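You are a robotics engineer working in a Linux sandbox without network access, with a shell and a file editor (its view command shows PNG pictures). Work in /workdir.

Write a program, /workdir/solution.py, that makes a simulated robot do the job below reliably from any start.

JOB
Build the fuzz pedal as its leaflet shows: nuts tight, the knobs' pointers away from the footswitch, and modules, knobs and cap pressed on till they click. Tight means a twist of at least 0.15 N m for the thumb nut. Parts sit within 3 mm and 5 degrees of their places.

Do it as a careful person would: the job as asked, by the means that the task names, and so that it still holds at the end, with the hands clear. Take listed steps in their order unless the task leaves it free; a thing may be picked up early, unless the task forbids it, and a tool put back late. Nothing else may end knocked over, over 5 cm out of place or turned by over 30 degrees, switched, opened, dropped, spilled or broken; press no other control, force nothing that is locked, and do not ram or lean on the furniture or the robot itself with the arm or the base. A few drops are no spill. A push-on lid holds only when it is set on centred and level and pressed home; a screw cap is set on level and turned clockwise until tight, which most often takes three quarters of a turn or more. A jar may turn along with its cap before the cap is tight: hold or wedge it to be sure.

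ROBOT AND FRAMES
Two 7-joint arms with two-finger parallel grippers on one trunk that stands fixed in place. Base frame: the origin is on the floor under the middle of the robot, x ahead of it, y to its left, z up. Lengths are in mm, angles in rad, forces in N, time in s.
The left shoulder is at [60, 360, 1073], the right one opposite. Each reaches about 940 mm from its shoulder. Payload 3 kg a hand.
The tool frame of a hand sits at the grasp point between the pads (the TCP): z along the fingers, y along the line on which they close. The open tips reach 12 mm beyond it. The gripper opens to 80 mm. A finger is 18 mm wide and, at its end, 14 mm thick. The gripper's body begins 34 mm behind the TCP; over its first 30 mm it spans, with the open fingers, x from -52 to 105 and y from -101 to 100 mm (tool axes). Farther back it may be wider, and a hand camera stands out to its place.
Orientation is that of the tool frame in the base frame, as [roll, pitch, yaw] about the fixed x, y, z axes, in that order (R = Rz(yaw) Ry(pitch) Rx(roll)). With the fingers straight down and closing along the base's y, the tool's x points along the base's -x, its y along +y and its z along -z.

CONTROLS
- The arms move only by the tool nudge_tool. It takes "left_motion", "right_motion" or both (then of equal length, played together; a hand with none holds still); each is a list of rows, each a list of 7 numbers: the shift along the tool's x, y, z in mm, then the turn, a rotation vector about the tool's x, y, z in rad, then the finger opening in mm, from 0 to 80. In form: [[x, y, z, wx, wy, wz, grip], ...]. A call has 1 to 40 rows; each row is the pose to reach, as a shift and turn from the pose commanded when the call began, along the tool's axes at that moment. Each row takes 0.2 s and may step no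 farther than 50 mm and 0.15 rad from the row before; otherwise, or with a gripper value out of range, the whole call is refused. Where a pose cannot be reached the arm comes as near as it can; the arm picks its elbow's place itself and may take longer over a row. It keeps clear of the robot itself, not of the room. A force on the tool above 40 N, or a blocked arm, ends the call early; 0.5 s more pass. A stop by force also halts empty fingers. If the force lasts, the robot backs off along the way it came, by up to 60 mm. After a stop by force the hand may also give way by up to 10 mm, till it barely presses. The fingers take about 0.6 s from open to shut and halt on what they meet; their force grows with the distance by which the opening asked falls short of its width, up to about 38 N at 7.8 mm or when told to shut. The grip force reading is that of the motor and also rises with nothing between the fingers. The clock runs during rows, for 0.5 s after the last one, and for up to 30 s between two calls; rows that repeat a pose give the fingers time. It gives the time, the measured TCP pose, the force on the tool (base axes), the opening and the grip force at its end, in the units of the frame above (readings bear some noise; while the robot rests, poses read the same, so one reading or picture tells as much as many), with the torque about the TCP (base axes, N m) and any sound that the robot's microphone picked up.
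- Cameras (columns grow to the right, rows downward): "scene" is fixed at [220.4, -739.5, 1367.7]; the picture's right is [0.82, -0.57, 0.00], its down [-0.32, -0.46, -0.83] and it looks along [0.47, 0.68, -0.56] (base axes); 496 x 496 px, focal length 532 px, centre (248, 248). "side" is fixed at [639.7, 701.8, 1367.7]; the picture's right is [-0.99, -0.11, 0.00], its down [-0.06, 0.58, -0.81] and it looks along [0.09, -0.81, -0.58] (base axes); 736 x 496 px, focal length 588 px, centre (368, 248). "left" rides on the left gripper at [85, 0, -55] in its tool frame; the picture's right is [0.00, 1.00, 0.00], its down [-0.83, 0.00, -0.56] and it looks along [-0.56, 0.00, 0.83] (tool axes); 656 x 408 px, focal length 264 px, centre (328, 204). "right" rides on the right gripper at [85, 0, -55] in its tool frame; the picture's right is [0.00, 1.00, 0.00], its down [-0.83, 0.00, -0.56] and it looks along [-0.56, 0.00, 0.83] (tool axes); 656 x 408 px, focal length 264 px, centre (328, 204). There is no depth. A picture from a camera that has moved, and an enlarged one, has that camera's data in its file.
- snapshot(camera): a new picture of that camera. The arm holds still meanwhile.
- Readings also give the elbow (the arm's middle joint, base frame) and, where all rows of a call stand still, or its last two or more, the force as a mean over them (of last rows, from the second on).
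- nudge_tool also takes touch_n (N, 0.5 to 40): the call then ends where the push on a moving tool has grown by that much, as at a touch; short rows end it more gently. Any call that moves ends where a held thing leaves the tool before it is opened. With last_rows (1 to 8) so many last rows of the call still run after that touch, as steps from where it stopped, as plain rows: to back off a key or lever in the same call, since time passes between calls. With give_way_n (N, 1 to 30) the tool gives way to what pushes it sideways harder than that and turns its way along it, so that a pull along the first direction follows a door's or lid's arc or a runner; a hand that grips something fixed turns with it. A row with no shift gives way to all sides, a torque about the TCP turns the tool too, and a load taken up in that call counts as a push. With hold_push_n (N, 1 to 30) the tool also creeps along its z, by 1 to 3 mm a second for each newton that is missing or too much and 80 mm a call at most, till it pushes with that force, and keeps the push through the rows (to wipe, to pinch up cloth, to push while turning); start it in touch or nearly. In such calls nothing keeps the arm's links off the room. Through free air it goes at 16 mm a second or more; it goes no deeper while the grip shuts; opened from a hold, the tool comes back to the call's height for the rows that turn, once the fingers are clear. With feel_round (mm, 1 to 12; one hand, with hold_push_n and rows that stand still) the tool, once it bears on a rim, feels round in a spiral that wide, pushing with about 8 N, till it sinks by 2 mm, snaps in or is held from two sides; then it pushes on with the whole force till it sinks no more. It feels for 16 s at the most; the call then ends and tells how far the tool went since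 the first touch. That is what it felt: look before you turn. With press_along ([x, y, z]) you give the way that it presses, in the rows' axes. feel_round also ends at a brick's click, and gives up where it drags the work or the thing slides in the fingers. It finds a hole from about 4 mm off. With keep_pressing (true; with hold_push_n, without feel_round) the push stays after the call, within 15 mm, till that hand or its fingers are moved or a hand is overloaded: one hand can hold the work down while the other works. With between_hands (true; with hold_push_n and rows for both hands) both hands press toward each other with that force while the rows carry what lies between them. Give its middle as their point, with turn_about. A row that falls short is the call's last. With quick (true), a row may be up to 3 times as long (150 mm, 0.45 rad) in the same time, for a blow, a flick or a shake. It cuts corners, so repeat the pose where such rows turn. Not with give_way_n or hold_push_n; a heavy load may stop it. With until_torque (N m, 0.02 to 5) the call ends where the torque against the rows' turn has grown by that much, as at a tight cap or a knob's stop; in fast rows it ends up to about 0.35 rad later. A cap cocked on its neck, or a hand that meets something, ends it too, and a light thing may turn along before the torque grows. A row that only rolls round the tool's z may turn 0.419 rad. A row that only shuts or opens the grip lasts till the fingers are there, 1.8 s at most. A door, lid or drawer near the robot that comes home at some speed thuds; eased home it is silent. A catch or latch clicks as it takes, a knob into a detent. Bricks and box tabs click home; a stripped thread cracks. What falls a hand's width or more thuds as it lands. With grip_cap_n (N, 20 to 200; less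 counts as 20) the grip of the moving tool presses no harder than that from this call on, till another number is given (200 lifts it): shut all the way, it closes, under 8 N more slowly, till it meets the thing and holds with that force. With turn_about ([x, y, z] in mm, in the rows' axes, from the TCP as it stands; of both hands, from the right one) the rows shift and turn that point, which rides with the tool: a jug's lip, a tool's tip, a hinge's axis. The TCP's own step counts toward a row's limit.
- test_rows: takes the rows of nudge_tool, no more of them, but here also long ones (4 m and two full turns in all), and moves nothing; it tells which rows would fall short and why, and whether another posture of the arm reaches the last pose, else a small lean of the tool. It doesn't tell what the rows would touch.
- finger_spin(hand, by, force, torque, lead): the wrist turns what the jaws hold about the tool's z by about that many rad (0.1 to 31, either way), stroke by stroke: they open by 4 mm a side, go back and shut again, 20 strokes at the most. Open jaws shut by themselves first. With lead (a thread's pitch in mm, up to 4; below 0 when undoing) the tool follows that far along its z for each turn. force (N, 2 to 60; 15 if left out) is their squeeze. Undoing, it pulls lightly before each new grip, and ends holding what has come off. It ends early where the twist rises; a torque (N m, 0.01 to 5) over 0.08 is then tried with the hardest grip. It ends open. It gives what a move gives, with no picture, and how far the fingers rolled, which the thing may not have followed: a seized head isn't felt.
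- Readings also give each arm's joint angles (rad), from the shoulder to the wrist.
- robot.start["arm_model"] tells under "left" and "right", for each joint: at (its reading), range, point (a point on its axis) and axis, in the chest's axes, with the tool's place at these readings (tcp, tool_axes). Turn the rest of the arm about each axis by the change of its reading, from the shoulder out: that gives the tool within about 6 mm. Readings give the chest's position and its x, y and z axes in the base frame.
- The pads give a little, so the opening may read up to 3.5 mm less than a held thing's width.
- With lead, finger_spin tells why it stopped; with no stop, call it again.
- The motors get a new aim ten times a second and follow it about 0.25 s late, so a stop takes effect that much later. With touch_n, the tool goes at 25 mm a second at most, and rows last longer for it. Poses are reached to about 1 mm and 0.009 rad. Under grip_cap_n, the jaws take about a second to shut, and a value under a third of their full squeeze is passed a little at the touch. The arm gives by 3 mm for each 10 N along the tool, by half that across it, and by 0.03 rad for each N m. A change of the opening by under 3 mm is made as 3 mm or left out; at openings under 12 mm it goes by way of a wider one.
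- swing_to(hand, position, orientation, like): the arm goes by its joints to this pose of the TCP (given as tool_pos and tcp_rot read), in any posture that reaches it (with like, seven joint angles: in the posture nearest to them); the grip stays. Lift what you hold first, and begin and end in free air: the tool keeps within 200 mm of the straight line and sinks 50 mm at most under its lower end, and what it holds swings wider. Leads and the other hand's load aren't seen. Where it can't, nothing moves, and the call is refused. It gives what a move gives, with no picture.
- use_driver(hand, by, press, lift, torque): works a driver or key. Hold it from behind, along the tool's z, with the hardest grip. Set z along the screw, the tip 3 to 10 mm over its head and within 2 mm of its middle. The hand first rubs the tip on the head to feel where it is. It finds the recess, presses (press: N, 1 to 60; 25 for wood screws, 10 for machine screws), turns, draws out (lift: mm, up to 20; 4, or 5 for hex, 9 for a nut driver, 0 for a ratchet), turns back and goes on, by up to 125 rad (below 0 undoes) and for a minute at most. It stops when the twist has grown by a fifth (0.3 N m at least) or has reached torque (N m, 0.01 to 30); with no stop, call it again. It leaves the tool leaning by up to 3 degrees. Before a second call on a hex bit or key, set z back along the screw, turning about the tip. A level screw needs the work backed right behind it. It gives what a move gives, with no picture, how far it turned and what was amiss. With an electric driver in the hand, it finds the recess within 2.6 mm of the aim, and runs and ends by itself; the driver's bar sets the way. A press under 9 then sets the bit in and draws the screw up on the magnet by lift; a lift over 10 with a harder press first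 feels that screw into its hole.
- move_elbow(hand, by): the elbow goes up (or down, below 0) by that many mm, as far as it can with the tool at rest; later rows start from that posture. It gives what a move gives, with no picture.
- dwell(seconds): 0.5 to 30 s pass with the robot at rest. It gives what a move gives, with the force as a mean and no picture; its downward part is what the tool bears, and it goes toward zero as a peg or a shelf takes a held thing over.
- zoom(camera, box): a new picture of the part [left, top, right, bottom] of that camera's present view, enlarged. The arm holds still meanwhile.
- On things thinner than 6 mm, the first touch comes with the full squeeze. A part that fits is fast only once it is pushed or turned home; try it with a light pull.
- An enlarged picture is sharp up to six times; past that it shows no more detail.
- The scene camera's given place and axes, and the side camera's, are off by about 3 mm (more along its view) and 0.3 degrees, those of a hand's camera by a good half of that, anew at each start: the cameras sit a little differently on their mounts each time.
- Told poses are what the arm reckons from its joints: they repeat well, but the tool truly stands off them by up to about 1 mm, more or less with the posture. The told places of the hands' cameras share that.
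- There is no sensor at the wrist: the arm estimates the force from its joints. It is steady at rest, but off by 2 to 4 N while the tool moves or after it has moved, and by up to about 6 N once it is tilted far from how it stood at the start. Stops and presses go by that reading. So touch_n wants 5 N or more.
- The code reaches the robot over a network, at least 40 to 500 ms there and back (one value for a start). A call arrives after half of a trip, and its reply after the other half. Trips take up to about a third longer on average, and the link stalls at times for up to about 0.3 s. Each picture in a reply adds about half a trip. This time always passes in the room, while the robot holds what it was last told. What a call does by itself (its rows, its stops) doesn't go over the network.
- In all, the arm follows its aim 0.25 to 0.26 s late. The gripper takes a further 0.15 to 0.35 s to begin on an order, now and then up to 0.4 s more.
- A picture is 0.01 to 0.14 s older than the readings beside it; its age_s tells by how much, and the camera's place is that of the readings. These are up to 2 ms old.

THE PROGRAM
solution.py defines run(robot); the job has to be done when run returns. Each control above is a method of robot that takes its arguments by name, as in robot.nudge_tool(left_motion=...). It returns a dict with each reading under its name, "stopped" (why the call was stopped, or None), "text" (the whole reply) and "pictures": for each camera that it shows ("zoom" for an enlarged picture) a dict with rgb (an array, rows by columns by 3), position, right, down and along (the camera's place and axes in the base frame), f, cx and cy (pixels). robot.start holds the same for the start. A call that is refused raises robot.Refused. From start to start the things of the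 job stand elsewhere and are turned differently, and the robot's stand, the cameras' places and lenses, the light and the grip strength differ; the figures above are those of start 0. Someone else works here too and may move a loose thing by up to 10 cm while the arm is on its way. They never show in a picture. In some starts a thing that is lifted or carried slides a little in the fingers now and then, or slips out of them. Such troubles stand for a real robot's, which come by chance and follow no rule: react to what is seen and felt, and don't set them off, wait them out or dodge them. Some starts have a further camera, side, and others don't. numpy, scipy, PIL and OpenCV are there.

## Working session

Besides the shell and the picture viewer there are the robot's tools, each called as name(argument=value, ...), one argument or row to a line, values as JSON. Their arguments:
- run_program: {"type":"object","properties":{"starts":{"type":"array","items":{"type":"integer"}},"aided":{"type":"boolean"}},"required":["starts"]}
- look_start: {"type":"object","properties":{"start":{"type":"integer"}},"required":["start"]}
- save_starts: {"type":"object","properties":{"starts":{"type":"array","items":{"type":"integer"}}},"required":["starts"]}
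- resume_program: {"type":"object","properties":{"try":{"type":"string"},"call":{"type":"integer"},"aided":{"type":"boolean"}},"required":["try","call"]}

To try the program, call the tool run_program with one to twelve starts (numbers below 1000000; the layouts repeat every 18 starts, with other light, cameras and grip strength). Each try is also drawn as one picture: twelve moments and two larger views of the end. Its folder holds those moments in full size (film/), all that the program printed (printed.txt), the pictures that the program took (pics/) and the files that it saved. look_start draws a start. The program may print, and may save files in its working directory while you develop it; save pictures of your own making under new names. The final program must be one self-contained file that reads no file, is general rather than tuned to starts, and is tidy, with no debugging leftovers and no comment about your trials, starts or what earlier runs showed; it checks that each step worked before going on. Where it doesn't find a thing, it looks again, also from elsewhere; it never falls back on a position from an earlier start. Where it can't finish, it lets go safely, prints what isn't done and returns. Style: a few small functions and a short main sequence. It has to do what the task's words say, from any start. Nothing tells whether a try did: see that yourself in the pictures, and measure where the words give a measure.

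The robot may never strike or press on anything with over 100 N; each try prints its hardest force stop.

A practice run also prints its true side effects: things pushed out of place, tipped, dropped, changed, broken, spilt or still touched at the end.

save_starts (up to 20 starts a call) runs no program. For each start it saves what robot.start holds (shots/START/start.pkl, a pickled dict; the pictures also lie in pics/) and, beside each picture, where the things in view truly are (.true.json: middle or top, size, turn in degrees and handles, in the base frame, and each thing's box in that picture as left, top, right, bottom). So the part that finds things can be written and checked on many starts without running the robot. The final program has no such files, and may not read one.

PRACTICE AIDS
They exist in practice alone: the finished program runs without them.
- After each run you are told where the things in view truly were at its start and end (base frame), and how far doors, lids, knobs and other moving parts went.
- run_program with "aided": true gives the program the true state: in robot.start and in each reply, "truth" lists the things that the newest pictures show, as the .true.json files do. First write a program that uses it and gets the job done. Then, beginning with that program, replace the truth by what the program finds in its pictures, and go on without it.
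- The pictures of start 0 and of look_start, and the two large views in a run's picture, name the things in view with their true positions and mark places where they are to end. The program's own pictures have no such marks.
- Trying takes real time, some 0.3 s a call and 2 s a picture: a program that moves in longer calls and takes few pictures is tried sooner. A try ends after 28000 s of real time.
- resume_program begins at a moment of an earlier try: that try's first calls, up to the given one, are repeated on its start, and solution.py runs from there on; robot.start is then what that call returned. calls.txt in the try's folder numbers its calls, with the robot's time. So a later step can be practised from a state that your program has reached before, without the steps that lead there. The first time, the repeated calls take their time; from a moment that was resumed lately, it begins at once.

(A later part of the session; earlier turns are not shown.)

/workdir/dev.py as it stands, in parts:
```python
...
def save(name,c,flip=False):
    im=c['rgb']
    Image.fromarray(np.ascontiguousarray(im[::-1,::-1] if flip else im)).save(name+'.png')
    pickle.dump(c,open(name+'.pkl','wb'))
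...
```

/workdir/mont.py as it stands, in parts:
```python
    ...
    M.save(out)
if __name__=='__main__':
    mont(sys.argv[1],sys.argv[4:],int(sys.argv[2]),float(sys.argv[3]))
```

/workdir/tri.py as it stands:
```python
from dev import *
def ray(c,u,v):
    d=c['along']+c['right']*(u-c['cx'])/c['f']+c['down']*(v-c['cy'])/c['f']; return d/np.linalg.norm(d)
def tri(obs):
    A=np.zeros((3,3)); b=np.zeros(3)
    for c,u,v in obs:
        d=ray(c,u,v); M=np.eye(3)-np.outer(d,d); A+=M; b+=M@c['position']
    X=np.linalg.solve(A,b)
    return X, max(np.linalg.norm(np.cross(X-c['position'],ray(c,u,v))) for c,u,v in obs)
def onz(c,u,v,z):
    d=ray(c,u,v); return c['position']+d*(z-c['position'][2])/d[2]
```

```bash
mkdir -p /workdir/src; cd /workdir; cat > src/a_geom.py <<'E'
import cv2
import numpy as np
from scipy import ndimage
from scipy.spatial.transform import Rotation

UP = np.array([0.0, 0.0, 1.0])


# ---------------------------------------------------------------- poses

def unit(v):
    return v / (np.linalg.norm(v, axis=-1, keepdims=True) + 1e-12)


def frame(place=(0, 0, 0), turn=(0, 0, 0)):
    """4 x 4 pose from a position and a rotation vector."""
    pose = np.eye(4)
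    pose[:3, :3] = Rotation.from_rotvec(turn).as_matrix()
    pose[:3, 3] = place
    return pose


def level(place, yaw=0.0):
    return frame(place, yaw * UP)


def apply(pose, points):
    return np.asarray(points, float) @ pose[:3, :3].T + pose[:3, 3]


def inverse(pose):
    return np.linalg.inv(pose)


def turn_of(pose):
    return Rotation.from_matrix(pose[:3, :3]).as_rotvec()


def yaw_of(pose):
    return np.arctan2(pose[1, 0] - pose[0, 1], pose[0, 0] + pose[1, 1])


def lean_of(pose):
    return np.arccos(np.clip(pose[2, 2], -1, 1))


def shifted(pose, by):
    return frame(by) @ pose


def turned(pose, turn):
    """The pose turned about its own origin by a rotation vector in base axes."""
    result = frame(turn=turn) @ pose
    result[:3, 3] = pose[:3, 3]
    return result


# ---------------------------------------------------------------- shapes

class Solid:
    """Convex body between two rings of corners, with points sampled along its edges."""

    def __init__(self, low, high, colour, rounding=0.0, smooth=False, flat=False):
        low, high = np.array(low, float), np.array(high, float)
        self.low, self.high, self.colour, self.flat = low, high, colour, flat
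        self.corners = np.vstack([low, high])
        ahead = np.roll(np.arange(len(low)), -1)
        sides = unit(np.cross(low[ahead] - low, high - low))
        self.normals = np.vstack([sides, UP, -UP])
        self.reach = (self.normals @ self.corners.T).max(axis=1)
        step = np.clip(np.ptp(self.corners, axis=0).max() / 24, 0.8, 3.0)
        self.edges = []
        for i, j in enumerate(ahead):
            if flat:
                self.sample(high[i], high[j], UP, UP, 0.0, True, step)
                continue
            self.sample(high[i], high[j], sides[i], UP, rounding, True, step)
            self.sample(low[i], low[j], sides[i], -UP, rounding, True, step)
            self.sample(low[j], high[j], sides[i], sides[j], rounding * (not smooth), not smooth, step)

    def sample(self, start, end, face, other, rounding, crease, step):
        length = np.linalg.norm(end - start)
        count = max(1, round(length / step))
        inset = rounding * (face + other) / (1 + face @ other)
        for share in (np.arange(count) + 0.5) / count:
            point = start + share * (end - start) - inset
            self.edges.append([*point, *(end - start) / length, *face, *other, rounding, crease])

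    def blocks(self, points, eye):
        """Which of the points this body hides from the eye."""
        room = self.reach - 0.1 - points @ self.normals.T
        rate = (eye - points) @ self.normals.T
        share = room / np.where(np.abs(rate) < 1e-9, 1e-9, rate)
        enter = np.where(rate < 0, share, 0).max(axis=1)
        return np.maximum(enter, 0) < np.where(rate >= 0, share, 1).min(axis=1)


def box(x, y, z, colour, rounding=0.0, flat=False):
    """Box between the limits x, y and z; flat makes it a mere marking at its top."""
    (x0, x1), (y0, y1) = sorted(x), sorted(y)
    ring = [(x0, y0), (x1, y0), (x1, y1), (x0, y1)]
    return Solid([(*c, z[0]) for c in ring], [(*c, z[1]) for c in ring], colour, rounding, flat=flat)


def rod(x, y, radius, z, colour, rounding=0.0, sides=24, top=None, flat=False):
    """Upright cylinder or, with another radius at its top, a cone."""
    angles = (np.arange(sides) + 0.5) * 2 * np.pi / sides
    rings = [[(x + r * np.cos(a), y + r * np.sin(a), height) for a in angles]
             for r, height in ((radius, z[0]), (top or radius, z[1]))]
    return Solid(*rings, colour, rounding, smooth=sides > 12, flat=flat)


def hole(x, y, radius, z):
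    return rod(x, y, radius, (z - 0.01, z), None, flat=True)


class Shape:
    """A rigid thing made of solids."""

    def __init__(self, solids):
        self.solids = solids
        self.bodies = [solid for solid in solids if not solid.flat]
        self.edges = np.vstack([solid.edges for solid in solids])
        self.owner = np.concatenate([[i] * len(solid.edges) for i, solid in enumerate(solids)])
        self.corners = np.vstack([solid.corners for solid in solids])
        self.middle = (self.corners.min(axis=0) + self.corners.max(axis=0)) / 2
        self.radius = np.linalg.norm(self.corners - self.middle, axis=1).max()

    def hides(self, pose, points, eye):
        back = inverse(pose)
        points, eye = apply(back, points), apply(back, eye)
        hidden = np.zeros(len(points), bool)
        for solid in self.bodies:
            hidden |= solid.blocks(points, eye)
        return hidden

    def contours(self, pose, eye):
        """Edge points seen from the eye, their directions, and which of them are outlines."""
        eye = apply(inverse(pose), eye)
        point, along, face, other = (self.edges[:, i:i + 3] for i in (0, 3, 6, 9))
        rounding, crease = self.edges[:, 12:13], self.edges[:, 13] > 0
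        view = unit(eye - point)
        facing = [(side * view).sum(axis=1) > 0 for side in (face, other)]
        outline = facing[0] != facing[1]
        across = unit(np.cross(along, view))
        across *= np.sign((across * (face + other)).sum(axis=1, keepdims=True))
        point = point + rounding * np.where(outline[:, None], across, unit(face + other))
        index = np.flatnonzero(outline | (facing[0] & crease))
        for i, solid in enumerate(self.solids):
            if not solid.flat:
                index = index[~solid.blocks(point[index], eye) | (self.owner[index] == i)]
        sharp = outline | (rounding[:, 0] == 0)
        return point[index], along[index], sharp[index], index
E
cat > src/c_view.py <<'E'


# ---------------------------------------------------------------- pictures

class View:
    """A picture with its camera's pose and whatever stands in front of it."""

    def __init__(self, picture, pose, screens=()):
        self.rgb, self.pose, self.screens = picture["rgb"], pose, list(screens)
        self.f, self.centre = picture["f"], np.array([picture["cx"], picture["cy"]]) - 0.5
        self.eye = pose[:3, 3]
        self.size = np.array(self.rgb.shape[1::-1])
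        red, green, blue = cv2.split(np.log(self.rgb.astype(np.float32) + 20))
        tones = cv2.merge([(red + green + blue) * 0.2, red - green, (red + green) / 2 - blue])
        self.tones = cv2.GaussianBlur(tones, (0, 0), 0.8)

    def project(self, points):
        local = (points - self.eye) @ self.pose[:3, :3]
        return self.centre + self.f * local[..., :2] / np.maximum(local[..., 2:], 1.0)

    def scale(self, point):
        """Pixels per millimetre at a point."""
        return self.f / max((point - self.eye) @ self.pose[:3, 2], 1.0)

    def ground(self, pixels, height):
        """Where the rays through pixels meet the level plane at a height."""
        slope = (np.asarray(pixels, float) - self.centre) / self.f
        rays = slope @ self.pose[:3, :2].T + self.pose[:3, 2]
        return self.eye + rays * (height - self.eye[2]) / np.minimum(rays[..., 2:], -1e-3)

    def shows(self, points, margin=3):
        pixels = self.project(points)
        seen = ((pixels > margin) & (pixels < self.size - 1 - margin)).all(axis=1)
        for shape, pose in self.screens:
            seen[seen] = ~shape.hides(pose, points[seen], self.eye)
        return seen

    def contours(self, shape, pose):
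        """Visible edge points of a shape in its own frame, their pixels and the normals there."""
        point, along, sharp, index = shape.contours(pose, self.eye)
        seen = self.shows(apply(pose, point))
        point, along, sharp, index = point[seen], along[seen], sharp[seen], index[seen]
        pixels = self.project(apply(pose, point))
        tangent = unit(self.project(apply(pose, point + 0.1 * along)) - pixels)
        return point, pixels, tangent[:, ::-1] * (1, -1), sharp, index

    def edge_offsets(self, pixels, normals, reach):
        """For each pixel, how far along its normal the likeliest edge lies, and its contrast."""
        steps = np.arange(-np.ceil(reach) - 2, np.ceil(reach) + 2.1, 0.5)
        profile = 0
        for aside in (-1.5, 0.0, 1.5):
            middle = pixels + aside * normals[:, ::-1] * (1, -1)
            grid = (middle[:, None] + steps[:, None] * normals[:, None]).astype(np.float32)
            profile += cv2.remap(self.tones, grid, None, cv2.INTER_LINEAR, borderMode=cv2.BORDER_REPLICATE) / 3
        slope = np.linalg.norm(profile[:, 4:] - profile[:, :-4], axis=2)
        before, at, after, steps = slope[:, :-2], slope[:, 1:-1], slope[:, 2:], steps[3:-3]
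        merit = np.sqrt(at) * (at >= before) * (at > after) * np.exp(-(steps / reach) ** 2)
        rows, best = np.arange(len(pixels)), merit.argmax(axis=1)
        before, at, after = before[rows, best], at[rows, best], after[rows, best]
        fraction = np.clip((after - before) / (4 * at - 2 * before - 2 * after + 1e-9), -1, 1)
        return steps[best] + 0.5 * fraction, at * (merit[rows, best] > 0)
E
cat > fitdev.py <<'E'
import pickle, sys
from PIL import Image
exec(open('/workdir/src/a_geom.py').read()); exec(open('/workdir/src/c_view.py').read())
np.set_printoptions(precision=2, suppress=True, linewidth=170)
_a=np.radians(34.25)
MOUNT=np.eye(4); MOUNT[:3,:3]=np.array([[0,1,0],[-np.cos(_a),0,-np.sin(_a)],[-np.sin(_a),0,np.cos(_a)]]).T; MOUNT[:3,3]=[85,0,-55]
def campose(c):
    T=np.eye(4); T[:3,:3]=Rotation.from_matrix(np.array([c['right'],c['down'],c['along']]).T).as_matrix(); T[:3,3]=c['position']; return T
def draw(view,items,k=1.5):
    im=cv2.resize(view.rgb,None,fx=k,fy=k,interpolation=cv2.INTER_CUBIC)
    for shape,pose in items:
        _,px,n,sharp,_=view.contours(shape,pose)
        for p,s in zip(px,sharp):
            cv2.circle(im,tuple(int(round(x)) for x in ((p+0.5)*k-0.5)*16),16,(0,255,255) if s else (255,0,255),-1,cv2.LINE_AA,4)
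    return im
def sheet(out,ims,cols):
    h=max(i.shape[0] for i in ims); w=max(i.shape[1] for i in ims); rows=(len(ims)+cols-1)//cols
    M=np.zeros((h*rows,w*cols,3),np.uint8)
    for i,im in enumerate(ims): M[i//cols*h:i//cols*h+im.shape[0],i%cols*w:i%cols*w+im.shape[1]]=im
    Image.fromarray(M).save(out)
def load(s,name,run='007'):
    return [c for c in pickle.load(open(f'/workdir/runs/{run}_start{s}/data.pkl','rb')) if c['name']==name]
E
python3 - <<'E'
exec(open('fitdev.py').read())
from tri import tri
D=load(6,'board'); C=[D[i] for i in (1,2,3,4)]
def o(i,x,y): return (C[i],(x-984*(i%2))/1.5,(y-612*(i//2))/1.5)
P={'tipY':[(0,309,56),(1,1155,337),(2,325,1162),(3,1589,1186)],'tipM':[(0,275,310),(1,1331,479),(2,521,1136),(3,1670,1026)],'tipR':[(0,252,496),(1,1473,593),(2,727,1109),(3,1777,813)],
'tipF':[(0,685,405),(1,1643,220),(2,449,755),(3,1264,913)],
'holeY':[(0,471,45),(1,1279,172),(2,318,971),(3,1480,1060)],'holeR':[(0,389,422),(1,1550,434),(2,691,913),(3,1611,703)],
'discM':[(0,307,249),(1,1350,402),(2,518,1054),(3,1643,951)],'bushM':[(0,289,284),(1,1338,445),(2,520,1102),(3,1660,999)],
'barYf':[(0,542,17),(1,1289,102),(2,274,930),(3,1428,1072)],'barRf':[(0,430,456),(1,1606,424),(2,725,858),(3,1569,643)],'barRb':[(0,235,414),(3,1800,721)],
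'stemY':[(0,730,272),(1,1623,51),(2,374,640),(3,1233,875)],'stemR':[(1,1703,160),(2,518,612),(3,1252,753)],'jointY':[(0,495,212),(1,1424,235),(2,431,905),(3,1468,942)],
'ys1':[(0,414,104),(1,1298,248),(2,378,1004),(3,1528,1037)],'ys2':[(0,498,123),(1,1353,194),(2,360,938),(3,1463,1018)],'ys3':[(0,474,228),(1,1417,265),(2,452,927),(3,1492,942)],'ys4':[(0,396,209),(1,1366,314),(2,462,990),(3,1556,958)],
'bx1':[(0,619,308),(1,1551,157),(2,416,781),(3,1325,918)],'bx2':[(0,718,325),(1,1617,96),(2,396,680),(3,1240,893)],'bx3':[(1,1689,181),(2,502,666),(3,1256,812)],'bx4':[(0,606,376),(1,1619,244),(2,511,767),(3,1346,835)]}
X={k:tri([o(*a) for a in v]) for k,v in P.items()}
ex=X['tipM'][0]-X['tipF'][0]; yaw=np.arctan2(ex[1],ex[0]); T=level([*((X['holeY'][0]+X['holeR'][0])/2)[:2],748],yaw); print(T[:3,3],np.degrees(yaw))
for k,(x,e) in X.items(): print(k,apply(inverse(T),x),round(e,2))
D=load(7,'lid'); C={4:D[1],5:D[3]}
P={'fuzz':[(4,349,1310),(5,1698,1529)],'tone':[(4,336,1491),(5,1597,1406)],'level':[(4,326,1635),(5,1475,1260)],'foot':[(4,632,1543),(5,1376,1607)],'sR':[(4,534,1251),(5,1625,1661)],'sL':[(4,450,1709),(5,1294,1325)],'FL':[(4,639,1770),(5,1098,1475)],'FR':[(4,828,1248),(5,1496,1795)],'h1':[(4,478,1461),(5,1546,1580)],'h2':[(4,519,1464),(5,1523,1604)],'h3':[(4,490,1618),(5,1410,1493)],'h4':[(4,453,1614),(5,1434,1468)]}
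X={k:tri([o(*a) for a in v]) for k,v in P.items()}
ex=X['tone'][0]-X['foot'][0]; yaw=np.arctan2(ex[1],ex[0]); T=level([*((X['sR'][0]+X['sL'][0])/2)[:2],748],yaw); print(T[:3,3],np.degrees(yaw))
for k,(x,e) in X.items(): print(k,apply(inverse(T),x),round(e,2))
E
```

```text
[623.67 297.65 748.  ] -104.7664291212499
tipY [ 23.73 -41.68  44.57] 0.87
tipM [23.78 -0.05 44.6 ] 1.05
tipR [23.85 41.57 44.28] 1.02
tipF [-52.59  -0.05  44.43] 1.03
holeY [  0.16 -43.58   2.41] 1.27
holeR [-0.16 43.58  2.4 ] 1.03
discM [23.86  0.26 13.3 ] 1.22
bushM [23.78 -0.24 32.95] 1.04
barYf [-11.49 -51.2    1.68] 0.9
barRf [-11.94  51.09   2.17] 0.87
barRb [37.08 51.76  1.69] 0.74
stemY [-66.11 -13.63   2.39] 0.91
stemR [-66.27  13.51   3.43] 0.89
jointY [-12.26 -13.7    2.66] 1.12
ys1 [  8.38 -30.97   6.8 ] 1.15
ys2 [ -8.21 -31.12   5.64] 0.97
ys3 [ -7.87 -10.32   6.39] 0.75
ys4 [  8.18 -10.27   6.35] 1.45
bx1 [-43.17  -9.1   19.12] 5.04
bx2 [-61.07  -9.49  19.79] 2.78
bx3 [-61.02   8.76  21.47] 0.62
bx4 [-43.47   9.11  20.71] 1.59
[639.65  92.56 748.  ] -83.52548477449321
fuzz [ 37.92 -41.73   0.89] 0.74
tone [38.05  0.03  0.52] 0.64
level [37.95 41.79  0.78] 0.6
foot [-38.92   0.03   0.4 ] 0.6
sR [  0.02 -60.27   0.97] 0.64
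sL [-0.02 60.27  0.98] 0.65
FL [-61.36  71.88   1.55] 0.37
FR [-61.37 -72.2    0.05] 0.23
h1 [  4.56 -18.88  17.39] 0.84
h2 [ -4.31 -19.92  17.1 ] 0.47
h3 [-4.45 19.31 17.55] 0.14
h4 [ 4.41 19.64 18.46] 0.71
```

```bash
cd /workdir; cat > dims.py <<'E'
exec(open('/workdir/fitdev.py').read())
def case(p):
    X,Y,H,W=p['X'],p['Y'],p['H'],p['W']
    s=[box((-X,X),(Y-W,Y),(0,H),'o',p['r']),box((-X,X),(-Y+W,-Y),(0,H),'o',p['r']),box((X-W,X),(-Y,Y),(0,H),'o',p['r']),box((-X+W,-X),(-Y,Y),(0,H),'o',p['r']),box((-X+1,X-1),(-Y+1,Y-1),(0.5,p['F']),'o')]
    for k in (-1,1):
        s+=[rod(p['sx'],k*p['sy'],p['pr'],(p['F'],p['ph']),'o'),rod(p['sx'],k*p['sy'],p['sr'],(p['ph'],p['sh']-1.5),'s'),rod(p['sx'],k*p['sy'],p['sr'],(p['sh']-1.5,p['sh']),'s',top=p['st']),
            rod(p['px'],k*p['py'],p['or'],(p['F'],p['oh']),'b'),rod(p['px'],k*p['py'],p['nr'],(p['oh'],p['nh']),'b'),rod(p['bx'],k*p['by'],p['or'],(p['F'],p['oh']),'b')]
        s+=[box((p['h1']-p['ht'],p['h1']-p['tl']),(p['hy']+k*p['hw'],p['hy']+k*(p['hw']+p['ht'])),(p['F'],p['hh']),'k'),box((p['h0']+p['ht'],p['h0']+p['tl']),(p['hy']+k*p['hw'],p['hy']+k*(p['hw']+p['ht'])),(p['F'],p['hh']),'k')]
    s+=[rod(p['fx'],0,p['or'],(p['F'],p['oh']),'b'),box((p['h1']-p['ht'],p['h1']),(p['hy']-p['hw']-p['ht'],p['hy']+p['hw']+p['ht']),(p['F'],p['hh']),'k'),box((p['h0']+p['ht'],p['h0']),(p['hy']-p['hw']-p['ht'],p['hy']+p['hw']+p['ht']),(p['F'],p['hh']),'k')]
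    return Shape(s)
PC=dict(X=60,Y=72.5,H=40,W=3,r=0.5,F=6,sx=1.5,sy=60,pr=5.5,ph=40,sr=2.5,st=1.5,sh=56,px=15.5,py=43.5,oh=12,nr=1.5,nh=20,bx=48,by=43.5,fx=-37,h1=-3,h0=-55,ht=2,tl=11.5,hy=37.5,hw=14,hh=14); PC['or']=4
def board(p):
    t=p['t']
    s=[box((p['x1'],p['x2']),(-p['Y'],p['Y']),(0,t),'g'),box((p['x0'],p['x1']),(-p['y'],p['y']),(0,t),'g'),
       box((p['fx']-p['fw'],p['fx']+p['fw']),(-p['fv'],p['fv']),(t,p['fh']),'u',0.5),rod(p['fx'],0,p['fr'],(p['fh'],p['fb']),'s'),rod(p['fx'],0,p['fs'],(p['fb'],p['top']-2),'s'),rod(p['fx'],0,p['fs'],(p['top']-2,p['top']),'s',top=p['ft'])]
    for y in (-p['py'],0,p['py']):
        s+=[rod(p['px'],y,p['dr'],(t,p['dh']),'s'),rod(p['px'],y,p['br'],(p['dh'],p['bh']),'b'),rod(p['px'],y,p['sr'],(p['bh'],p['pt']-2),'s'),rod(p['px'],y,p['sr'],(p['pt']-2,p['pt']),'s',top=p['st'])]
    for k in (-1,1):
        s+=[hole(0,k*p['hy'],p['hr'],t)]
        x,y,a,b,w=p['mx'],k*p['my'],p['ma'],p['mb'],p['mw']
        for j in (-1,1):
            s+=[box((x+j*a,x+j*(a+w)),(y-b-w,y+b+w),(t,p['mh']),'r'),box((x-a,x+a),(y+j*b,y+j*(b+w)),(t,p['mh']),'r')]
    return Shape(s)
PB=dict(t=1.6,x0=-66.5,x1=-12,x2=38,Y=52,y=14,fx=-52.7,fw=9,fv=9,fh=20,fr=6,fb=33,fs=4,ft=2.8,top=44,py=42,px=24,dr=8,dh=12.6,br=4,bh=32.5,sr=3,st=2.3,pt=44,hy=44,hr=2.3,mx=0.1,my=21,ma=6.4,mb=8.4,mw=2,mh=5.8)
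def lid(p):
    t=p['t']
    s=[box((-p['X'],p['X']),(-p['Y'],p['Y']),(0,t),'o'),box((p['gx']-p['ga'],p['gx']+p['ga']),(-p['gb'],p['gb']),(t,p['gh']),'s',p['r']),hole(p['fx'],0,p['fr'],t)]
    s+=[hole(p['px'],y,p['pr'],t) for y in (-p['py'],0,p['py'])]+[hole(p['sx'],y,p['sr'],t) for y in (-p['sy'],p['sy'])]
    return Shape(s)
PL=dict(t=3,X=60,Y=72.5,gx=1.5,ga=5,gb=20,gh=21,r=1,fx=-37.5,fr=7,px=39.5,py=42,pr=5.5,sx=1.5,sy=60.3,sr=3)
def battery(p):
    return Shape([box((-p['L'],p['c']),(-p['W'],p['W']),(0,p['H']),'n',p['r']),box((p['c'],p['L2']),(-p['W'],p['W']),(0,p['H']),'c',p['r'])])
PT=dict(L=24,L2=24,c=10,W=13,H=17,r=1.5)
def module(p): return Shape([box((-p['a'],p['a']),(-p['b'],p['b']),(0,p['h']),'r',p['r'])])
PM=dict(a=8,b=9.5,h=12,r=0.8)
def knob(p): return Shape([rod(0,0,p['R'],(0,p['h']),'k',p['r']),box((p['x0'],p['x1']),(-p['w'],p['w']),(p['h'],p['h']+0.1),'w',flat=True)])
PK=dict(R=9.5,h=16,r=0.8,x0=1,x1=9,w=0.7)
def nut(p): return Shape([rod(0,0,p['R'],(0,p['h']),'b',sides=12),hole(0,0,p['b'],p['h'])])
PN=dict(R=12.5,h=13,b=2.7)
def cap(p): return Shape([rod(0,0,p['R'],(0,p['h']),'s',p['r'])])
PP=dict(R=12,h=13,r=1.2)
def frozen(build,p):
    "build with the sample counts of p"
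    counts=[]; orig=Solid.sample
    def rec(self,start,end,face,other,rounding,crease,step):
        counts.append(max(1,round(np.linalg.norm(end-start)/step))); orig(self,start,end,face,other,rounding,crease,step)
    Solid.sample=rec; build(p); Solid.sample=orig
    def again(q):
        it=iter(counts)
        def rep(self,start,end,face,other,rounding,crease,step): orig(self,start,end,face,other,rounding,crease,np.linalg.norm(end-start)/next(it))
        Solid.sample=rep; s=build(q); Solid.sample=orig; return s
    return again
def pts(shape,eye_local,index):
    E=shape.edges[index]; point,along,face,other=(E[:,i:i+3] for i in (0,3,6,9)); view=unit(eye_local-point)
    outline=((face*view).sum(1)>0)!=((other*view).sum(1)>0); across=unit(np.cross(along,view)); across*=np.sign((across*(face+other)).sum(1,keepdims=True))
    return point+E[:,12:13]*np.where(outline[:,None],across,unit(face+other))
def bundle(models,objs,reaches=(3,2.5,2,1.5,1,1,0.7,0.5,0.5,0.4),free_from=3,mounts=None,fixed=()):
    "models: name->(build,params); objs: list of dict(model,pose,pics,key)"
    mounts=mounts if mounts is not None else {}
    for o in objs:
        mounts.setdefault(o['key'],np.zeros(6)); o.setdefault('dv',[np.zeros(6) for _ in o['pics']]); o.setdefault('views',[View(c,campose(c)) for c in o['pics']])
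    p0={m:dict(v[1]) for m,v in models.items()}
    for it,reach in enumerate(reaches):
        cols={}; 
        def col(k,n=1):
            if k not in cols: cols[k]=(sum(v[1] for v in cols.values()),n)
            return cols[k][0]
        blocks=[]; sh={}; 
        for m,(b,p) in models.items():
            ag=frozen(b,p); sh[m]=(ag(p),{k:ag({**p,k:p[k]+0.01}) for k in p if it>=free_from and (m,k) not in fixed})
        for oi,o in enumerate(objs):
            shape,ders=sh[o['model']]
            for vi,(c,v) in enumerate(zip(o['pics'],o['views'])):
                mo=mounts[o['key']]; dv=o['dv'][vi]
                tool=campose(c)@inverse(MOUNT)@frame(dv[:3],dv[3:]); v.pose=tool@MOUNT@frame(mo[:3],mo[3:]); v.eye=v.pose[:3,3]
                pt,px,n,sharp,idx=v.contours(shape,o['pose']); sc=v.scale(o['pose'][:3,3])
                off,con=v.edge_offsets(px,n,max(2,reach*sc)); off/=sc
                w=np.clip(con/0.12,0,1)*np.where(sharp,1,0.3)/(1+(off/(reach*0.3))**2)/0.15
                W=apply(o['pose'],pt); J={}
                def d(Wn): return ((v.project(Wn)-px)*n).sum(1)/sc
                def six(T): return np.stack([d(apply(T@frame(*np.split(np.eye(6)[i]*e,2))@inverse(T),W))/e for i,e in enumerate([1e-2]*3+[1e-4]*3)],1)
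                J[col(('o',oi),6)]=six(o['pose']); J[col(('m',o['key']),6)]=-six(v.pose); J[col(('v',oi,vi),6)]=-six(tool)
                el=apply(inverse(o['pose']),v.eye)
                for k,s2 in ders.items(): J[col(('p',o['model'],k))]=(d(apply(o['pose'],pts(s2,el,idx)))/0.01)[:,None]
                blocks.append((J,off,w)); 
        N=sum(v[1] for v in cols.values()); H=np.zeros((N,N)); g=np.zeros(N); rs=[]
        for J,off,w in blocks:
            ix=np.concatenate([np.arange(a,a+j.shape[1]) for a,j in J.items()]); A=np.hstack(list(J.values()))*w[:,None]*0.5
            H[np.ix_(ix,ix)]+=A.T@A; g[ix]+=A.T@(off*w*0.5); rs.append(np.median(np.abs(off)))
        for k,(a,n) in cols.items():
            if k[0]=='m': s=np.array([1.5]*3+[.003]*3); cur=mounts[k[1]]
            elif k[0]=='v': s=np.array([.15]*3+[.0007]*3); cur=objs[k[1]]['dv'][k[2]]
            elif k[0]=='p': s=np.array([1.0]); cur=models[k[1]][1][k[2]]-p0[k[1]][k[2]]
            else:
                s=np.array([5]*3+[.002,.002,.1]); T=objs[k[1]]['pose']; cur=np.r_[0,0,0,np.cross(T[2,:3],UP)[:2],0]
            H[range(a,a+n),range(a,a+n)]+=1/s**2; g[a:a+n]-=cur/s**2
        x=np.linalg.solve(H,g); sd=np.sqrt(np.diag(np.linalg.inv(H)))
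        for k,(a,n) in cols.items():
            dx=x[a:a+n]
            if k[0]=='m': mounts[k[1]]+=dx
            elif k[0]=='v': objs[k[1]]['dv'][k[2]]+=dx
            elif k[0]=='p': models[k[1]][1][k[2]]+=float(dx[0])
            else: objs[k[1]]['pose']=objs[k[1]]['pose']@frame(dx[:3],dx[3:])
        print(it,reach,'median residual',round(float(np.mean(rs)),3),flush=True)
    for m,(b,p) in models.items(): print(m,' '.join(f"{k}={v:.2f}"+('?' if ('p',m,k) in cols and sd[cols[('p',m,k)][0]]>0.2 else '') for k,v in p.items()))
    for k,v in mounts.items(): print(k,v[:3],v[3:]*1000)
    for o in objs: print(o['model'],o['key'],o['pose'][:3,3],np.degrees(yaw_of(o['pose'])).round(1),np.degrees(lean_of(o['pose'])).round(2),'view err',np.abs(np.array(o['dv'])[:,:3]).max().round(2))
    return mounts
if __name__=='__main__':
    r=np.radians
    models=dict(case=(case,PC),board=(board,PB),lid=(lid,PL),battery=(battery,PT),module=(module,PM),knob=(knob,PK),nut=(nut,PN),cap=(cap,PP))
    objs=[]
    def add(m,s,n,xy,yaw,sel=slice(None)):
        pics=load(s,n)[sel]; objs.append(dict(model=m,pose=level([*xy,748],r(yaw)),pics=pics,key=(s,pics[0]['hand'])))
    add('case',0,'case',(808,-114),0); add('board',6,'board',(623.7,297.7),-104.8); add('lid',7,'lid',(639.5,94),-83.5)
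    for s,xy,y in ((0,(709,253),131),(6,(759,325),164),(7,(749,367),-31)): add('battery',s,'battery',xy,y+90)
    add('module',0,'red',(639,119),-80); add('module',0,'yellow',(719,-164),115); add('module',7,'yellow',(678,-2),53)
    add('knob',0,'knob',(633,-171),-54+90); add('knob',6,'knob',(616,-47),-179+90); add('knob',7,'knob',(718,-3),127+90)
    add('nut',0,'nut',(609,-64),-122+15); add('nut',6,'nut',(644,-197),175+15); add('nut',7,'nut',(617,-111),166+15)
    add('cap',0,'cap',(621,-1),0); add('cap',6,'cap',(784,-153),0); add('cap',7,'cap',(632,-34),0)
    mounts=bundle(models,objs,fixed={('battery','L')})
    pickle.dump((mounts,{m:v[1] for m,v in models.items()}),open('dims.pkl','wb'))
    def show(i,j): o=objs[i]; b,p=models[o['model']]; return draw(o['views'][j],[(b(p),o['pose'])],1.0 if i>2 else 1.5)
    sheet('v/a.png',[show(0,2),show(0,3),show(1,3),show(2,3)],2)
    sheet('v/b.png',[show(i,1) for i in (3,4,6,9,12,15)],3)
E
time python3 dims.py
```

```text
0 3 median residual 0.924
1 2.5 median residual 0.528
2 2 median residual 0.36
3 1.5 median residual 0.273
4 1 median residual 0.178
5 1 median residual 0.165
6 0.7 median residual 0.135
7 0.5 median residual 0.121
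8 0.5 median residual 0.119
9 0.4 median residual 0.114
case X=60.22 Y=72.92? H=39.27? W=2.77 r=0.42? F=6.53? sx=1.73 sy=60.30 pr=5.77 ph=39.78? sr=2.51 st=1.57 sh=56.04? px=15.84 py=43.83 oh=12.04? nr=1.57 nh=19.61? bx=48.21 by=43.56 fx=-37.30 h1=-3.15 h0=-55.27 ht=2.09 tl=11.65 hy=37.90 hw=14.01 hh=14.47? or=4.12
board t=1.80 x0=-66.06? x1=-11.83 x2=37.37 Y=51.20 y=13.73 fx=-52.35 fw=8.90 fv=8.92 fh=21.11 fr=5.97 fb=32.75? fs=3.51 ft=2.72 top=43.57? py=41.50 px=23.72 dr=8.02 dh=12.66 br=3.80 bh=32.00 sr=2.85 st=2.24 pt=43.43? hy=43.36 hr=2.20 mx=0.05 my=20.76 ma=6.23 mb=8.26 mw=2.10 mh=6.56
lid t=2.50? X=60.65 Y=73.24? gx=2.00 ga=5.00 gb=19.98 gh=20.45? r=1.62? fx=-37.39 fr=7.31 px=40.35 py=42.37 pr=5.26 sx=2.02 sy=61.03 sr=2.97
battery L=24.00 L2=21.71 c=8.36 W=12.91 H=17.10 r=1.06
module a=8.03 b=9.49 h=12.26 r=1.22
knob R=9.41 h=17.09 r=1.05 x0=0.89 x1=8.93 w=0.85
nut R=12.62 h=9.08 b=2.79
cap R=12.10 h=13.40? r=0.89?
(0, 'right') [ 0.68 -0.83 -0.16] [ -1.46  -1.23 -10.6 ]
(6, 'left') [0.67 0.2  0.22] [ 1.61  0.07 -0.01]
(7, 'right') [ 0.26 -0.91 -0.76] [-0.43  2.1  -2.2 ]
(0, 'left') [ 0.35 -0.48 -0.36] [-0.78  1.25  0.73]
(7, 'left') [-1.52 -0.33 -0.23] [ 0.58 -1.58 -0.39]
(6, 'right') [ 0.45 -1.31 -0.86] [-3.67 -3.62  0.66]
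case (0, 'right') [ 807.88 -114.48  746.5 ] 0.3 0.17 view err 0.49
board (6, 'left') [624.04 297.71 749.3 ] -104.6 0.06 view err 0.2
lid (7, 'right') [639.24  94.61 744.52] -83.3 0.05 view err 0.14
battery (0, 'left') [709.8  253.   749.83] -139.2 0.01 view err 0.07
battery (6, 'left') [759.02 324.85 748.5 ] -105.6 0.02 view err 0.14
battery (7, 'left') [748.99 367.07 747.95] 58.7 0.01 view err 0.18
module (0, 'left') [639.69 118.66 749.53] -80.1 0.01 view err 0.08
module (0, 'right') [ 717.85 -165.04  746.73] 115.3 0.01 view err 0.2
module (7, 'right') [678.25  -1.21 745.75] 53.2 0.01 view err 0.13
knob (0, 'right') [ 632.34 -172.55  745.68] 35.5 0.01 view err 0.13
knob (6, 'right') [616.29 -46.25 749.83] -88.7 0.01 view err 0.26
knob (7, 'right') [718.09  -2.37 744.56] -142.8 0.0 view err 0.11
nut (0, 'right') [608.64 -65.67 750.34] -106.8 0.02 view err 0.04
nut (6, 'right') [ 643.94 -197.47  752.31] -169.9 0.01 view err 0.21
nut (7, 'right') [ 616.13 -110.24  747.87] 176.6 0.01 view err 0.06
cap (0, 'right') [620.74  -2.73 745.55] 3.0 0.01 view err 0.09
cap (6, 'right') [ 784.19 -154.11  749.26] 4.7 0.0 view err 0.01
cap (7, 'right') [631.12 -33.33 743.29] 2.0 0.01 view err 0.04
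real	0m45.961s
user	0m45.247s
sys	0m1.896s
```

View /workdir/v/a.png

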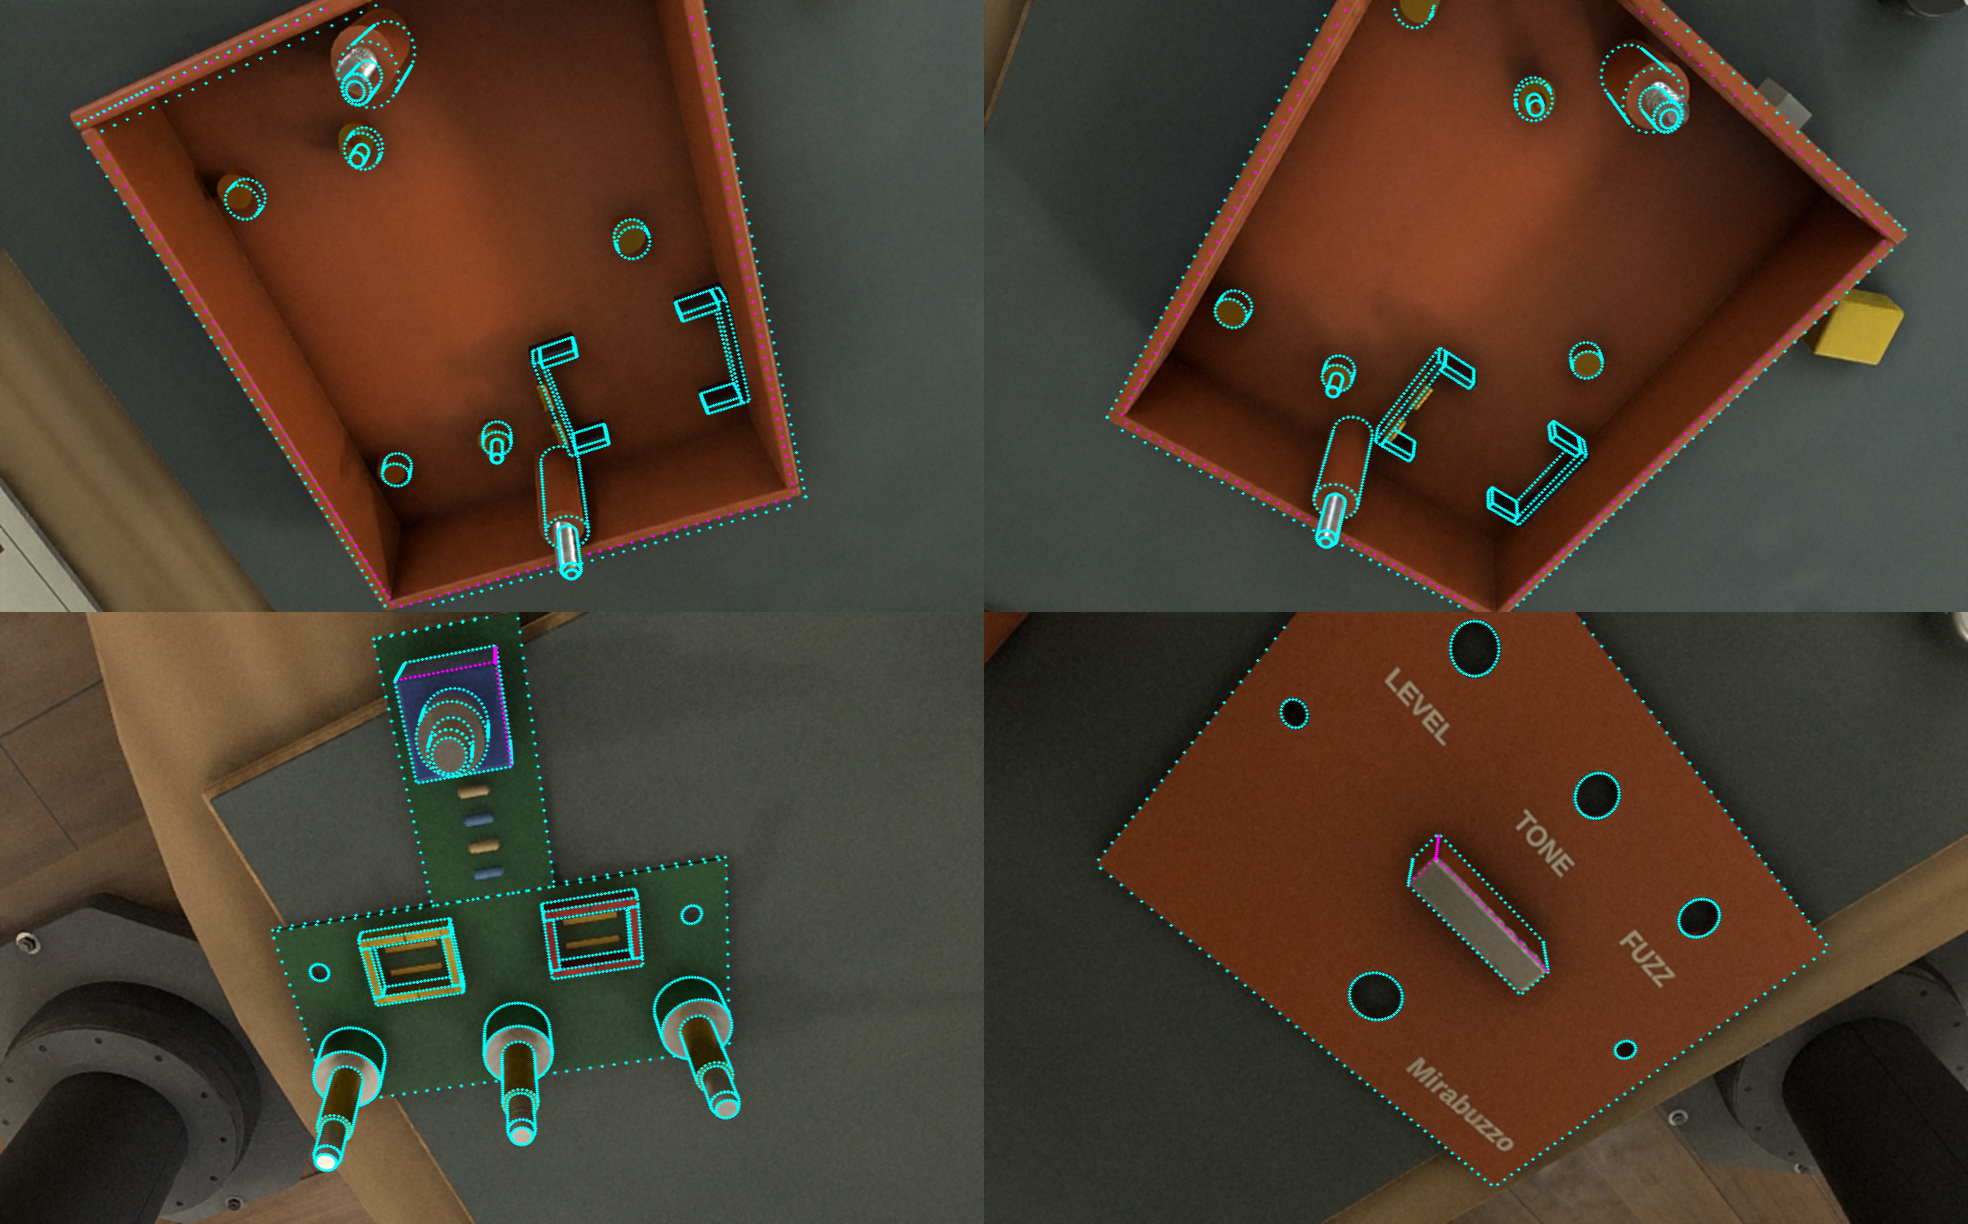

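View /workdir/v/b.png

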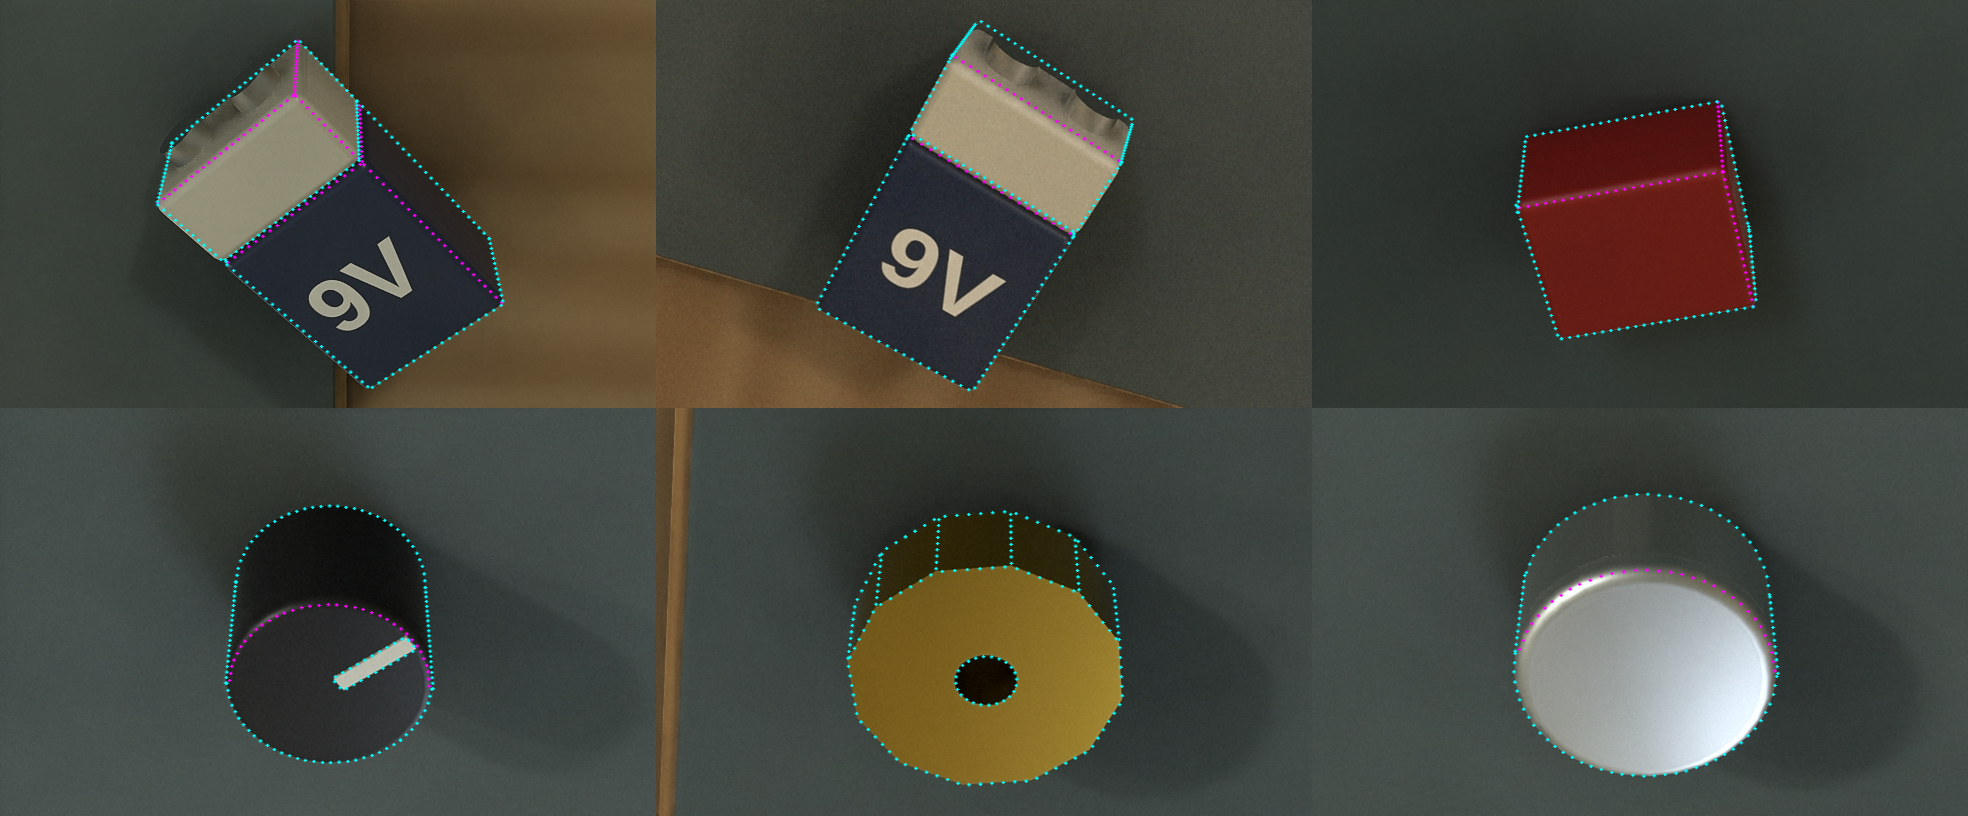

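```bash
cd /workdir; cat > dims2.py <<'E'
exec(open('/workdir/dims.py').read().split("if __name__")[0])
r=np.radians
PC.update(sx=2,sy=60.5,px=16,py=44,by=44,hy=38,F=4,pr=5.8,H=39)
PB.update(x0=-67,fx=-53,fh=21.4,fs=3.5,br=3.85,sr=2.9,dh=12.8,hr=2.2,mx=0,ma=6.3,mb=8.3,mh=6.6)
PL.update(gx=2,fx=-37,fr=7.25,px=40,pr=5.2,sx=2,sy=60.5,gh=21,r=1.5)
PT.update(L2=22,c=8.5,r=1); PM.update(r=1.2); PK.update(h=16.3,r=1,w=0.85); PN.update(h=9,b=2.8)
models=dict(case=(case,PC),board=(board,PB),lid=(lid,PL),battery=(battery,PT),module=(module,PM),knob=(knob,PK),nut=(nut,PN),cap=(cap,PP))
objs=[]
def add(m,s,n,xy,yaw,z=748):
    pics=load(s,n); objs.append(dict(model=m,pose=level([*xy,z],r(yaw)),pics=pics,key=(s,pics[0]['hand'])))
add('board',6,'board',(624,297.7),-104.6); add('lid',7,'lid',(639.3,94.6),-83.3,746)
for s,xy,y in ((0,(709.8,253),131),(6,(759,325),164),(7,(749,367),-31)): add('battery',s,'battery',xy,y+90)
add('module',0,'red',(639,119),-80); add('module',0,'yellow',(718,-165),115); add('module',7,'yellow',(678,-1.2),53,746)
add('knob',0,'knob',(632.3,-172.5),-54+90); add('knob',6,'knob',(616,-46.3),-179+90); add('knob',7,'knob',(718,-2.4),127+90,746)
add('nut',0,'nut',(608.6,-65.6),-122+15,752); add('nut',6,'nut',(644,-197.5),175+15,752); add('nut',7,'nut',(616,-110),166+15,750)
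add('cap',0,'cap',(620.7,-2.7),0); add('cap',6,'cap',(784,-154),0); add('cap',7,'cap',(631,-33.3),0,746)
fixed={('battery','L'),('board','py'),('lid','py'),('lid','X'),('lid','Y'),('module','b'),('module','a'),('case','X'),('case','Y')}
mounts=bundle(models,objs,fixed=fixed,reaches=(2.5,2,1.5,1,1,0.7,0.5,0.5),free_from=4)
add('case',0,'case',(807,-115.5),0,747)
mounts=bundle(models,objs,fixed=fixed,reaches=(1.5,1,1,1,0.7,0.7,0.5,0.5,0.4),free_from=2,mounts=mounts)
pickle.dump((mounts,{m:v[1] for m,v in models.items()}),open('dims.pkl','wb'))
def show(i,j): o=objs[i]; b,p=models[o['model']]; return draw(o['views'][j],[(b(p),o['pose'])],1.3)
sheet('v/a.png',[show(-1,1),show(-1,2)]+[cv2.resize(c['rgb'],None,fx=1.3,fy=1.3) for c in load(0,'fingers')[3:5]],2)
E
time python3 dims2.py | tail -33
```

```text
8 0.4 median residual 0.074
case X=60.00 Y=72.50 H=38.92? W=3.44 r=0.93? F=6.11? sx=2.00 sy=60.44 pr=6.10 ph=38.92? sr=2.56 st=1.54 sh=55.78? px=16.00 py=44.00 oh=11.74? nr=1.50 nh=18.62? bx=47.98 by=43.97 fx=-36.95 h1=-3.26 h0=-56.19 ht=2.05 tl=12.15 hy=38.03 hw=13.94 hh=14.06? or=4.07
board t=1.89 x0=-66.83 x1=-11.94 x2=37.73 Y=51.79 y=13.89 fx=-53.01 fw=9.06 fv=9.06 fh=21.30 fr=5.97 fb=33.62? fs=3.49 ft=2.73 top=44.02 py=42.00 px=24.00 dr=8.12 dh=12.85 br=3.84 bh=32.33 sr=2.85 st=2.26 pt=43.95 hy=43.86 hr=2.23 mx=0.05 my=21.01 ma=6.30 mb=8.35 mw=2.14 mh=6.70
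lid t=2.53? X=60.00 Y=72.50 gx=1.97 ga=4.97 gb=19.79 gh=20.37? r=1.84? fx=-37.01 fr=7.25 px=39.93 py=42.00 pr=5.21 sx=1.99 sy=60.41 sr=2.94
battery L=24.00 L2=21.33 c=8.05 W=13.21 H=17.15 r=1.49
module a=8.00 b=9.50 h=12.27 r=1.20
knob R=9.39 h=17.11 r=1.10 x0=0.88 x1=8.90 w=0.85
nut R=12.55 h=8.96 b=2.77
cap R=12.04 h=13.40? r=0.94?
(6, 'left') [ 0.74 -0.62 -0.27] [ 0.9   0.37 -1.13]
(7, 'right') [ 0.34 -0.36 -0.39] [-1.08  1.59 -1.02]
(0, 'left') [ 0.41 -0.03 -0.01] [1.15 1.31 0.72]
(7, 'left') [-2.   -0.29 -0.21] [ 0.04 -1.6  -0.28]
(0, 'right') [ 0.3  -0.28 -0.03] [ 0.57  2.59 -3.3 ]
(6, 'right') [ 0.07 -0.88 -0.53] [0.25 0.19 0.29]
board (6, 'left') [624.03 297.56 747.13] -104.6 0.03 view err 0.18
lid (7, 'right') [639.24  94.61 746.61] -83.4 0.04 view err 0.14
battery (0, 'left') [709.71 252.8  750.47] -139.2 0.03 view err 0.11
battery (6, 'left') [759.27 324.82 747.69] -105.6 0.02 view err 0.09
battery (7, 'left') [748.89 366.76 748.67] 58.6 0.04 view err 0.11
module (0, 'left') [639.59 118.66 749.7 ] -80.0 0.01 view err 0.06
module (0, 'right') [ 718.11 -165.16  747.24] 114.8 0.01 view err 0.14
module (7, 'right') [676.96  -1.06 745.36] 53.0 0.02 view err 0.08
knob (0, 'right') [ 632.43 -172.63  746.05] 35.3 0.02 view err 0.07
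knob (6, 'right') [616.26 -46.23 749.59] -88.6 0.01 view err 0.22
knob (7, 'right') [717.15  -2.18 744.15] -130.2 0.01 view err 0.12
nut (0, 'right') [608.73 -65.67 750.93] -107.0 0.03 view err 0.09
nut (6, 'right') [ 644.8  -198.12  753.94] -169.6 0.02 view err 0.04
nut (7, 'right') [ 616.13 -110.27  748.97] -178.9 0.03 view err 0.07
cap (0, 'right') [620.86  -2.75 746.03] 4.0 0.01 view err 0.03
cap (6, 'right') [ 784.42 -154.35  749.4 ] -4.8 0.0 view err 0.02
cap (7, 'right') [631.1  -33.38 744.28] 0.4 0.0 view err 0.04
case (0, 'right') [ 807.52 -116.02  747.83] -0.4 0.17 view err 0.15
real	1m1.517s
user	1m1.613s
sys	0m1.922s
```

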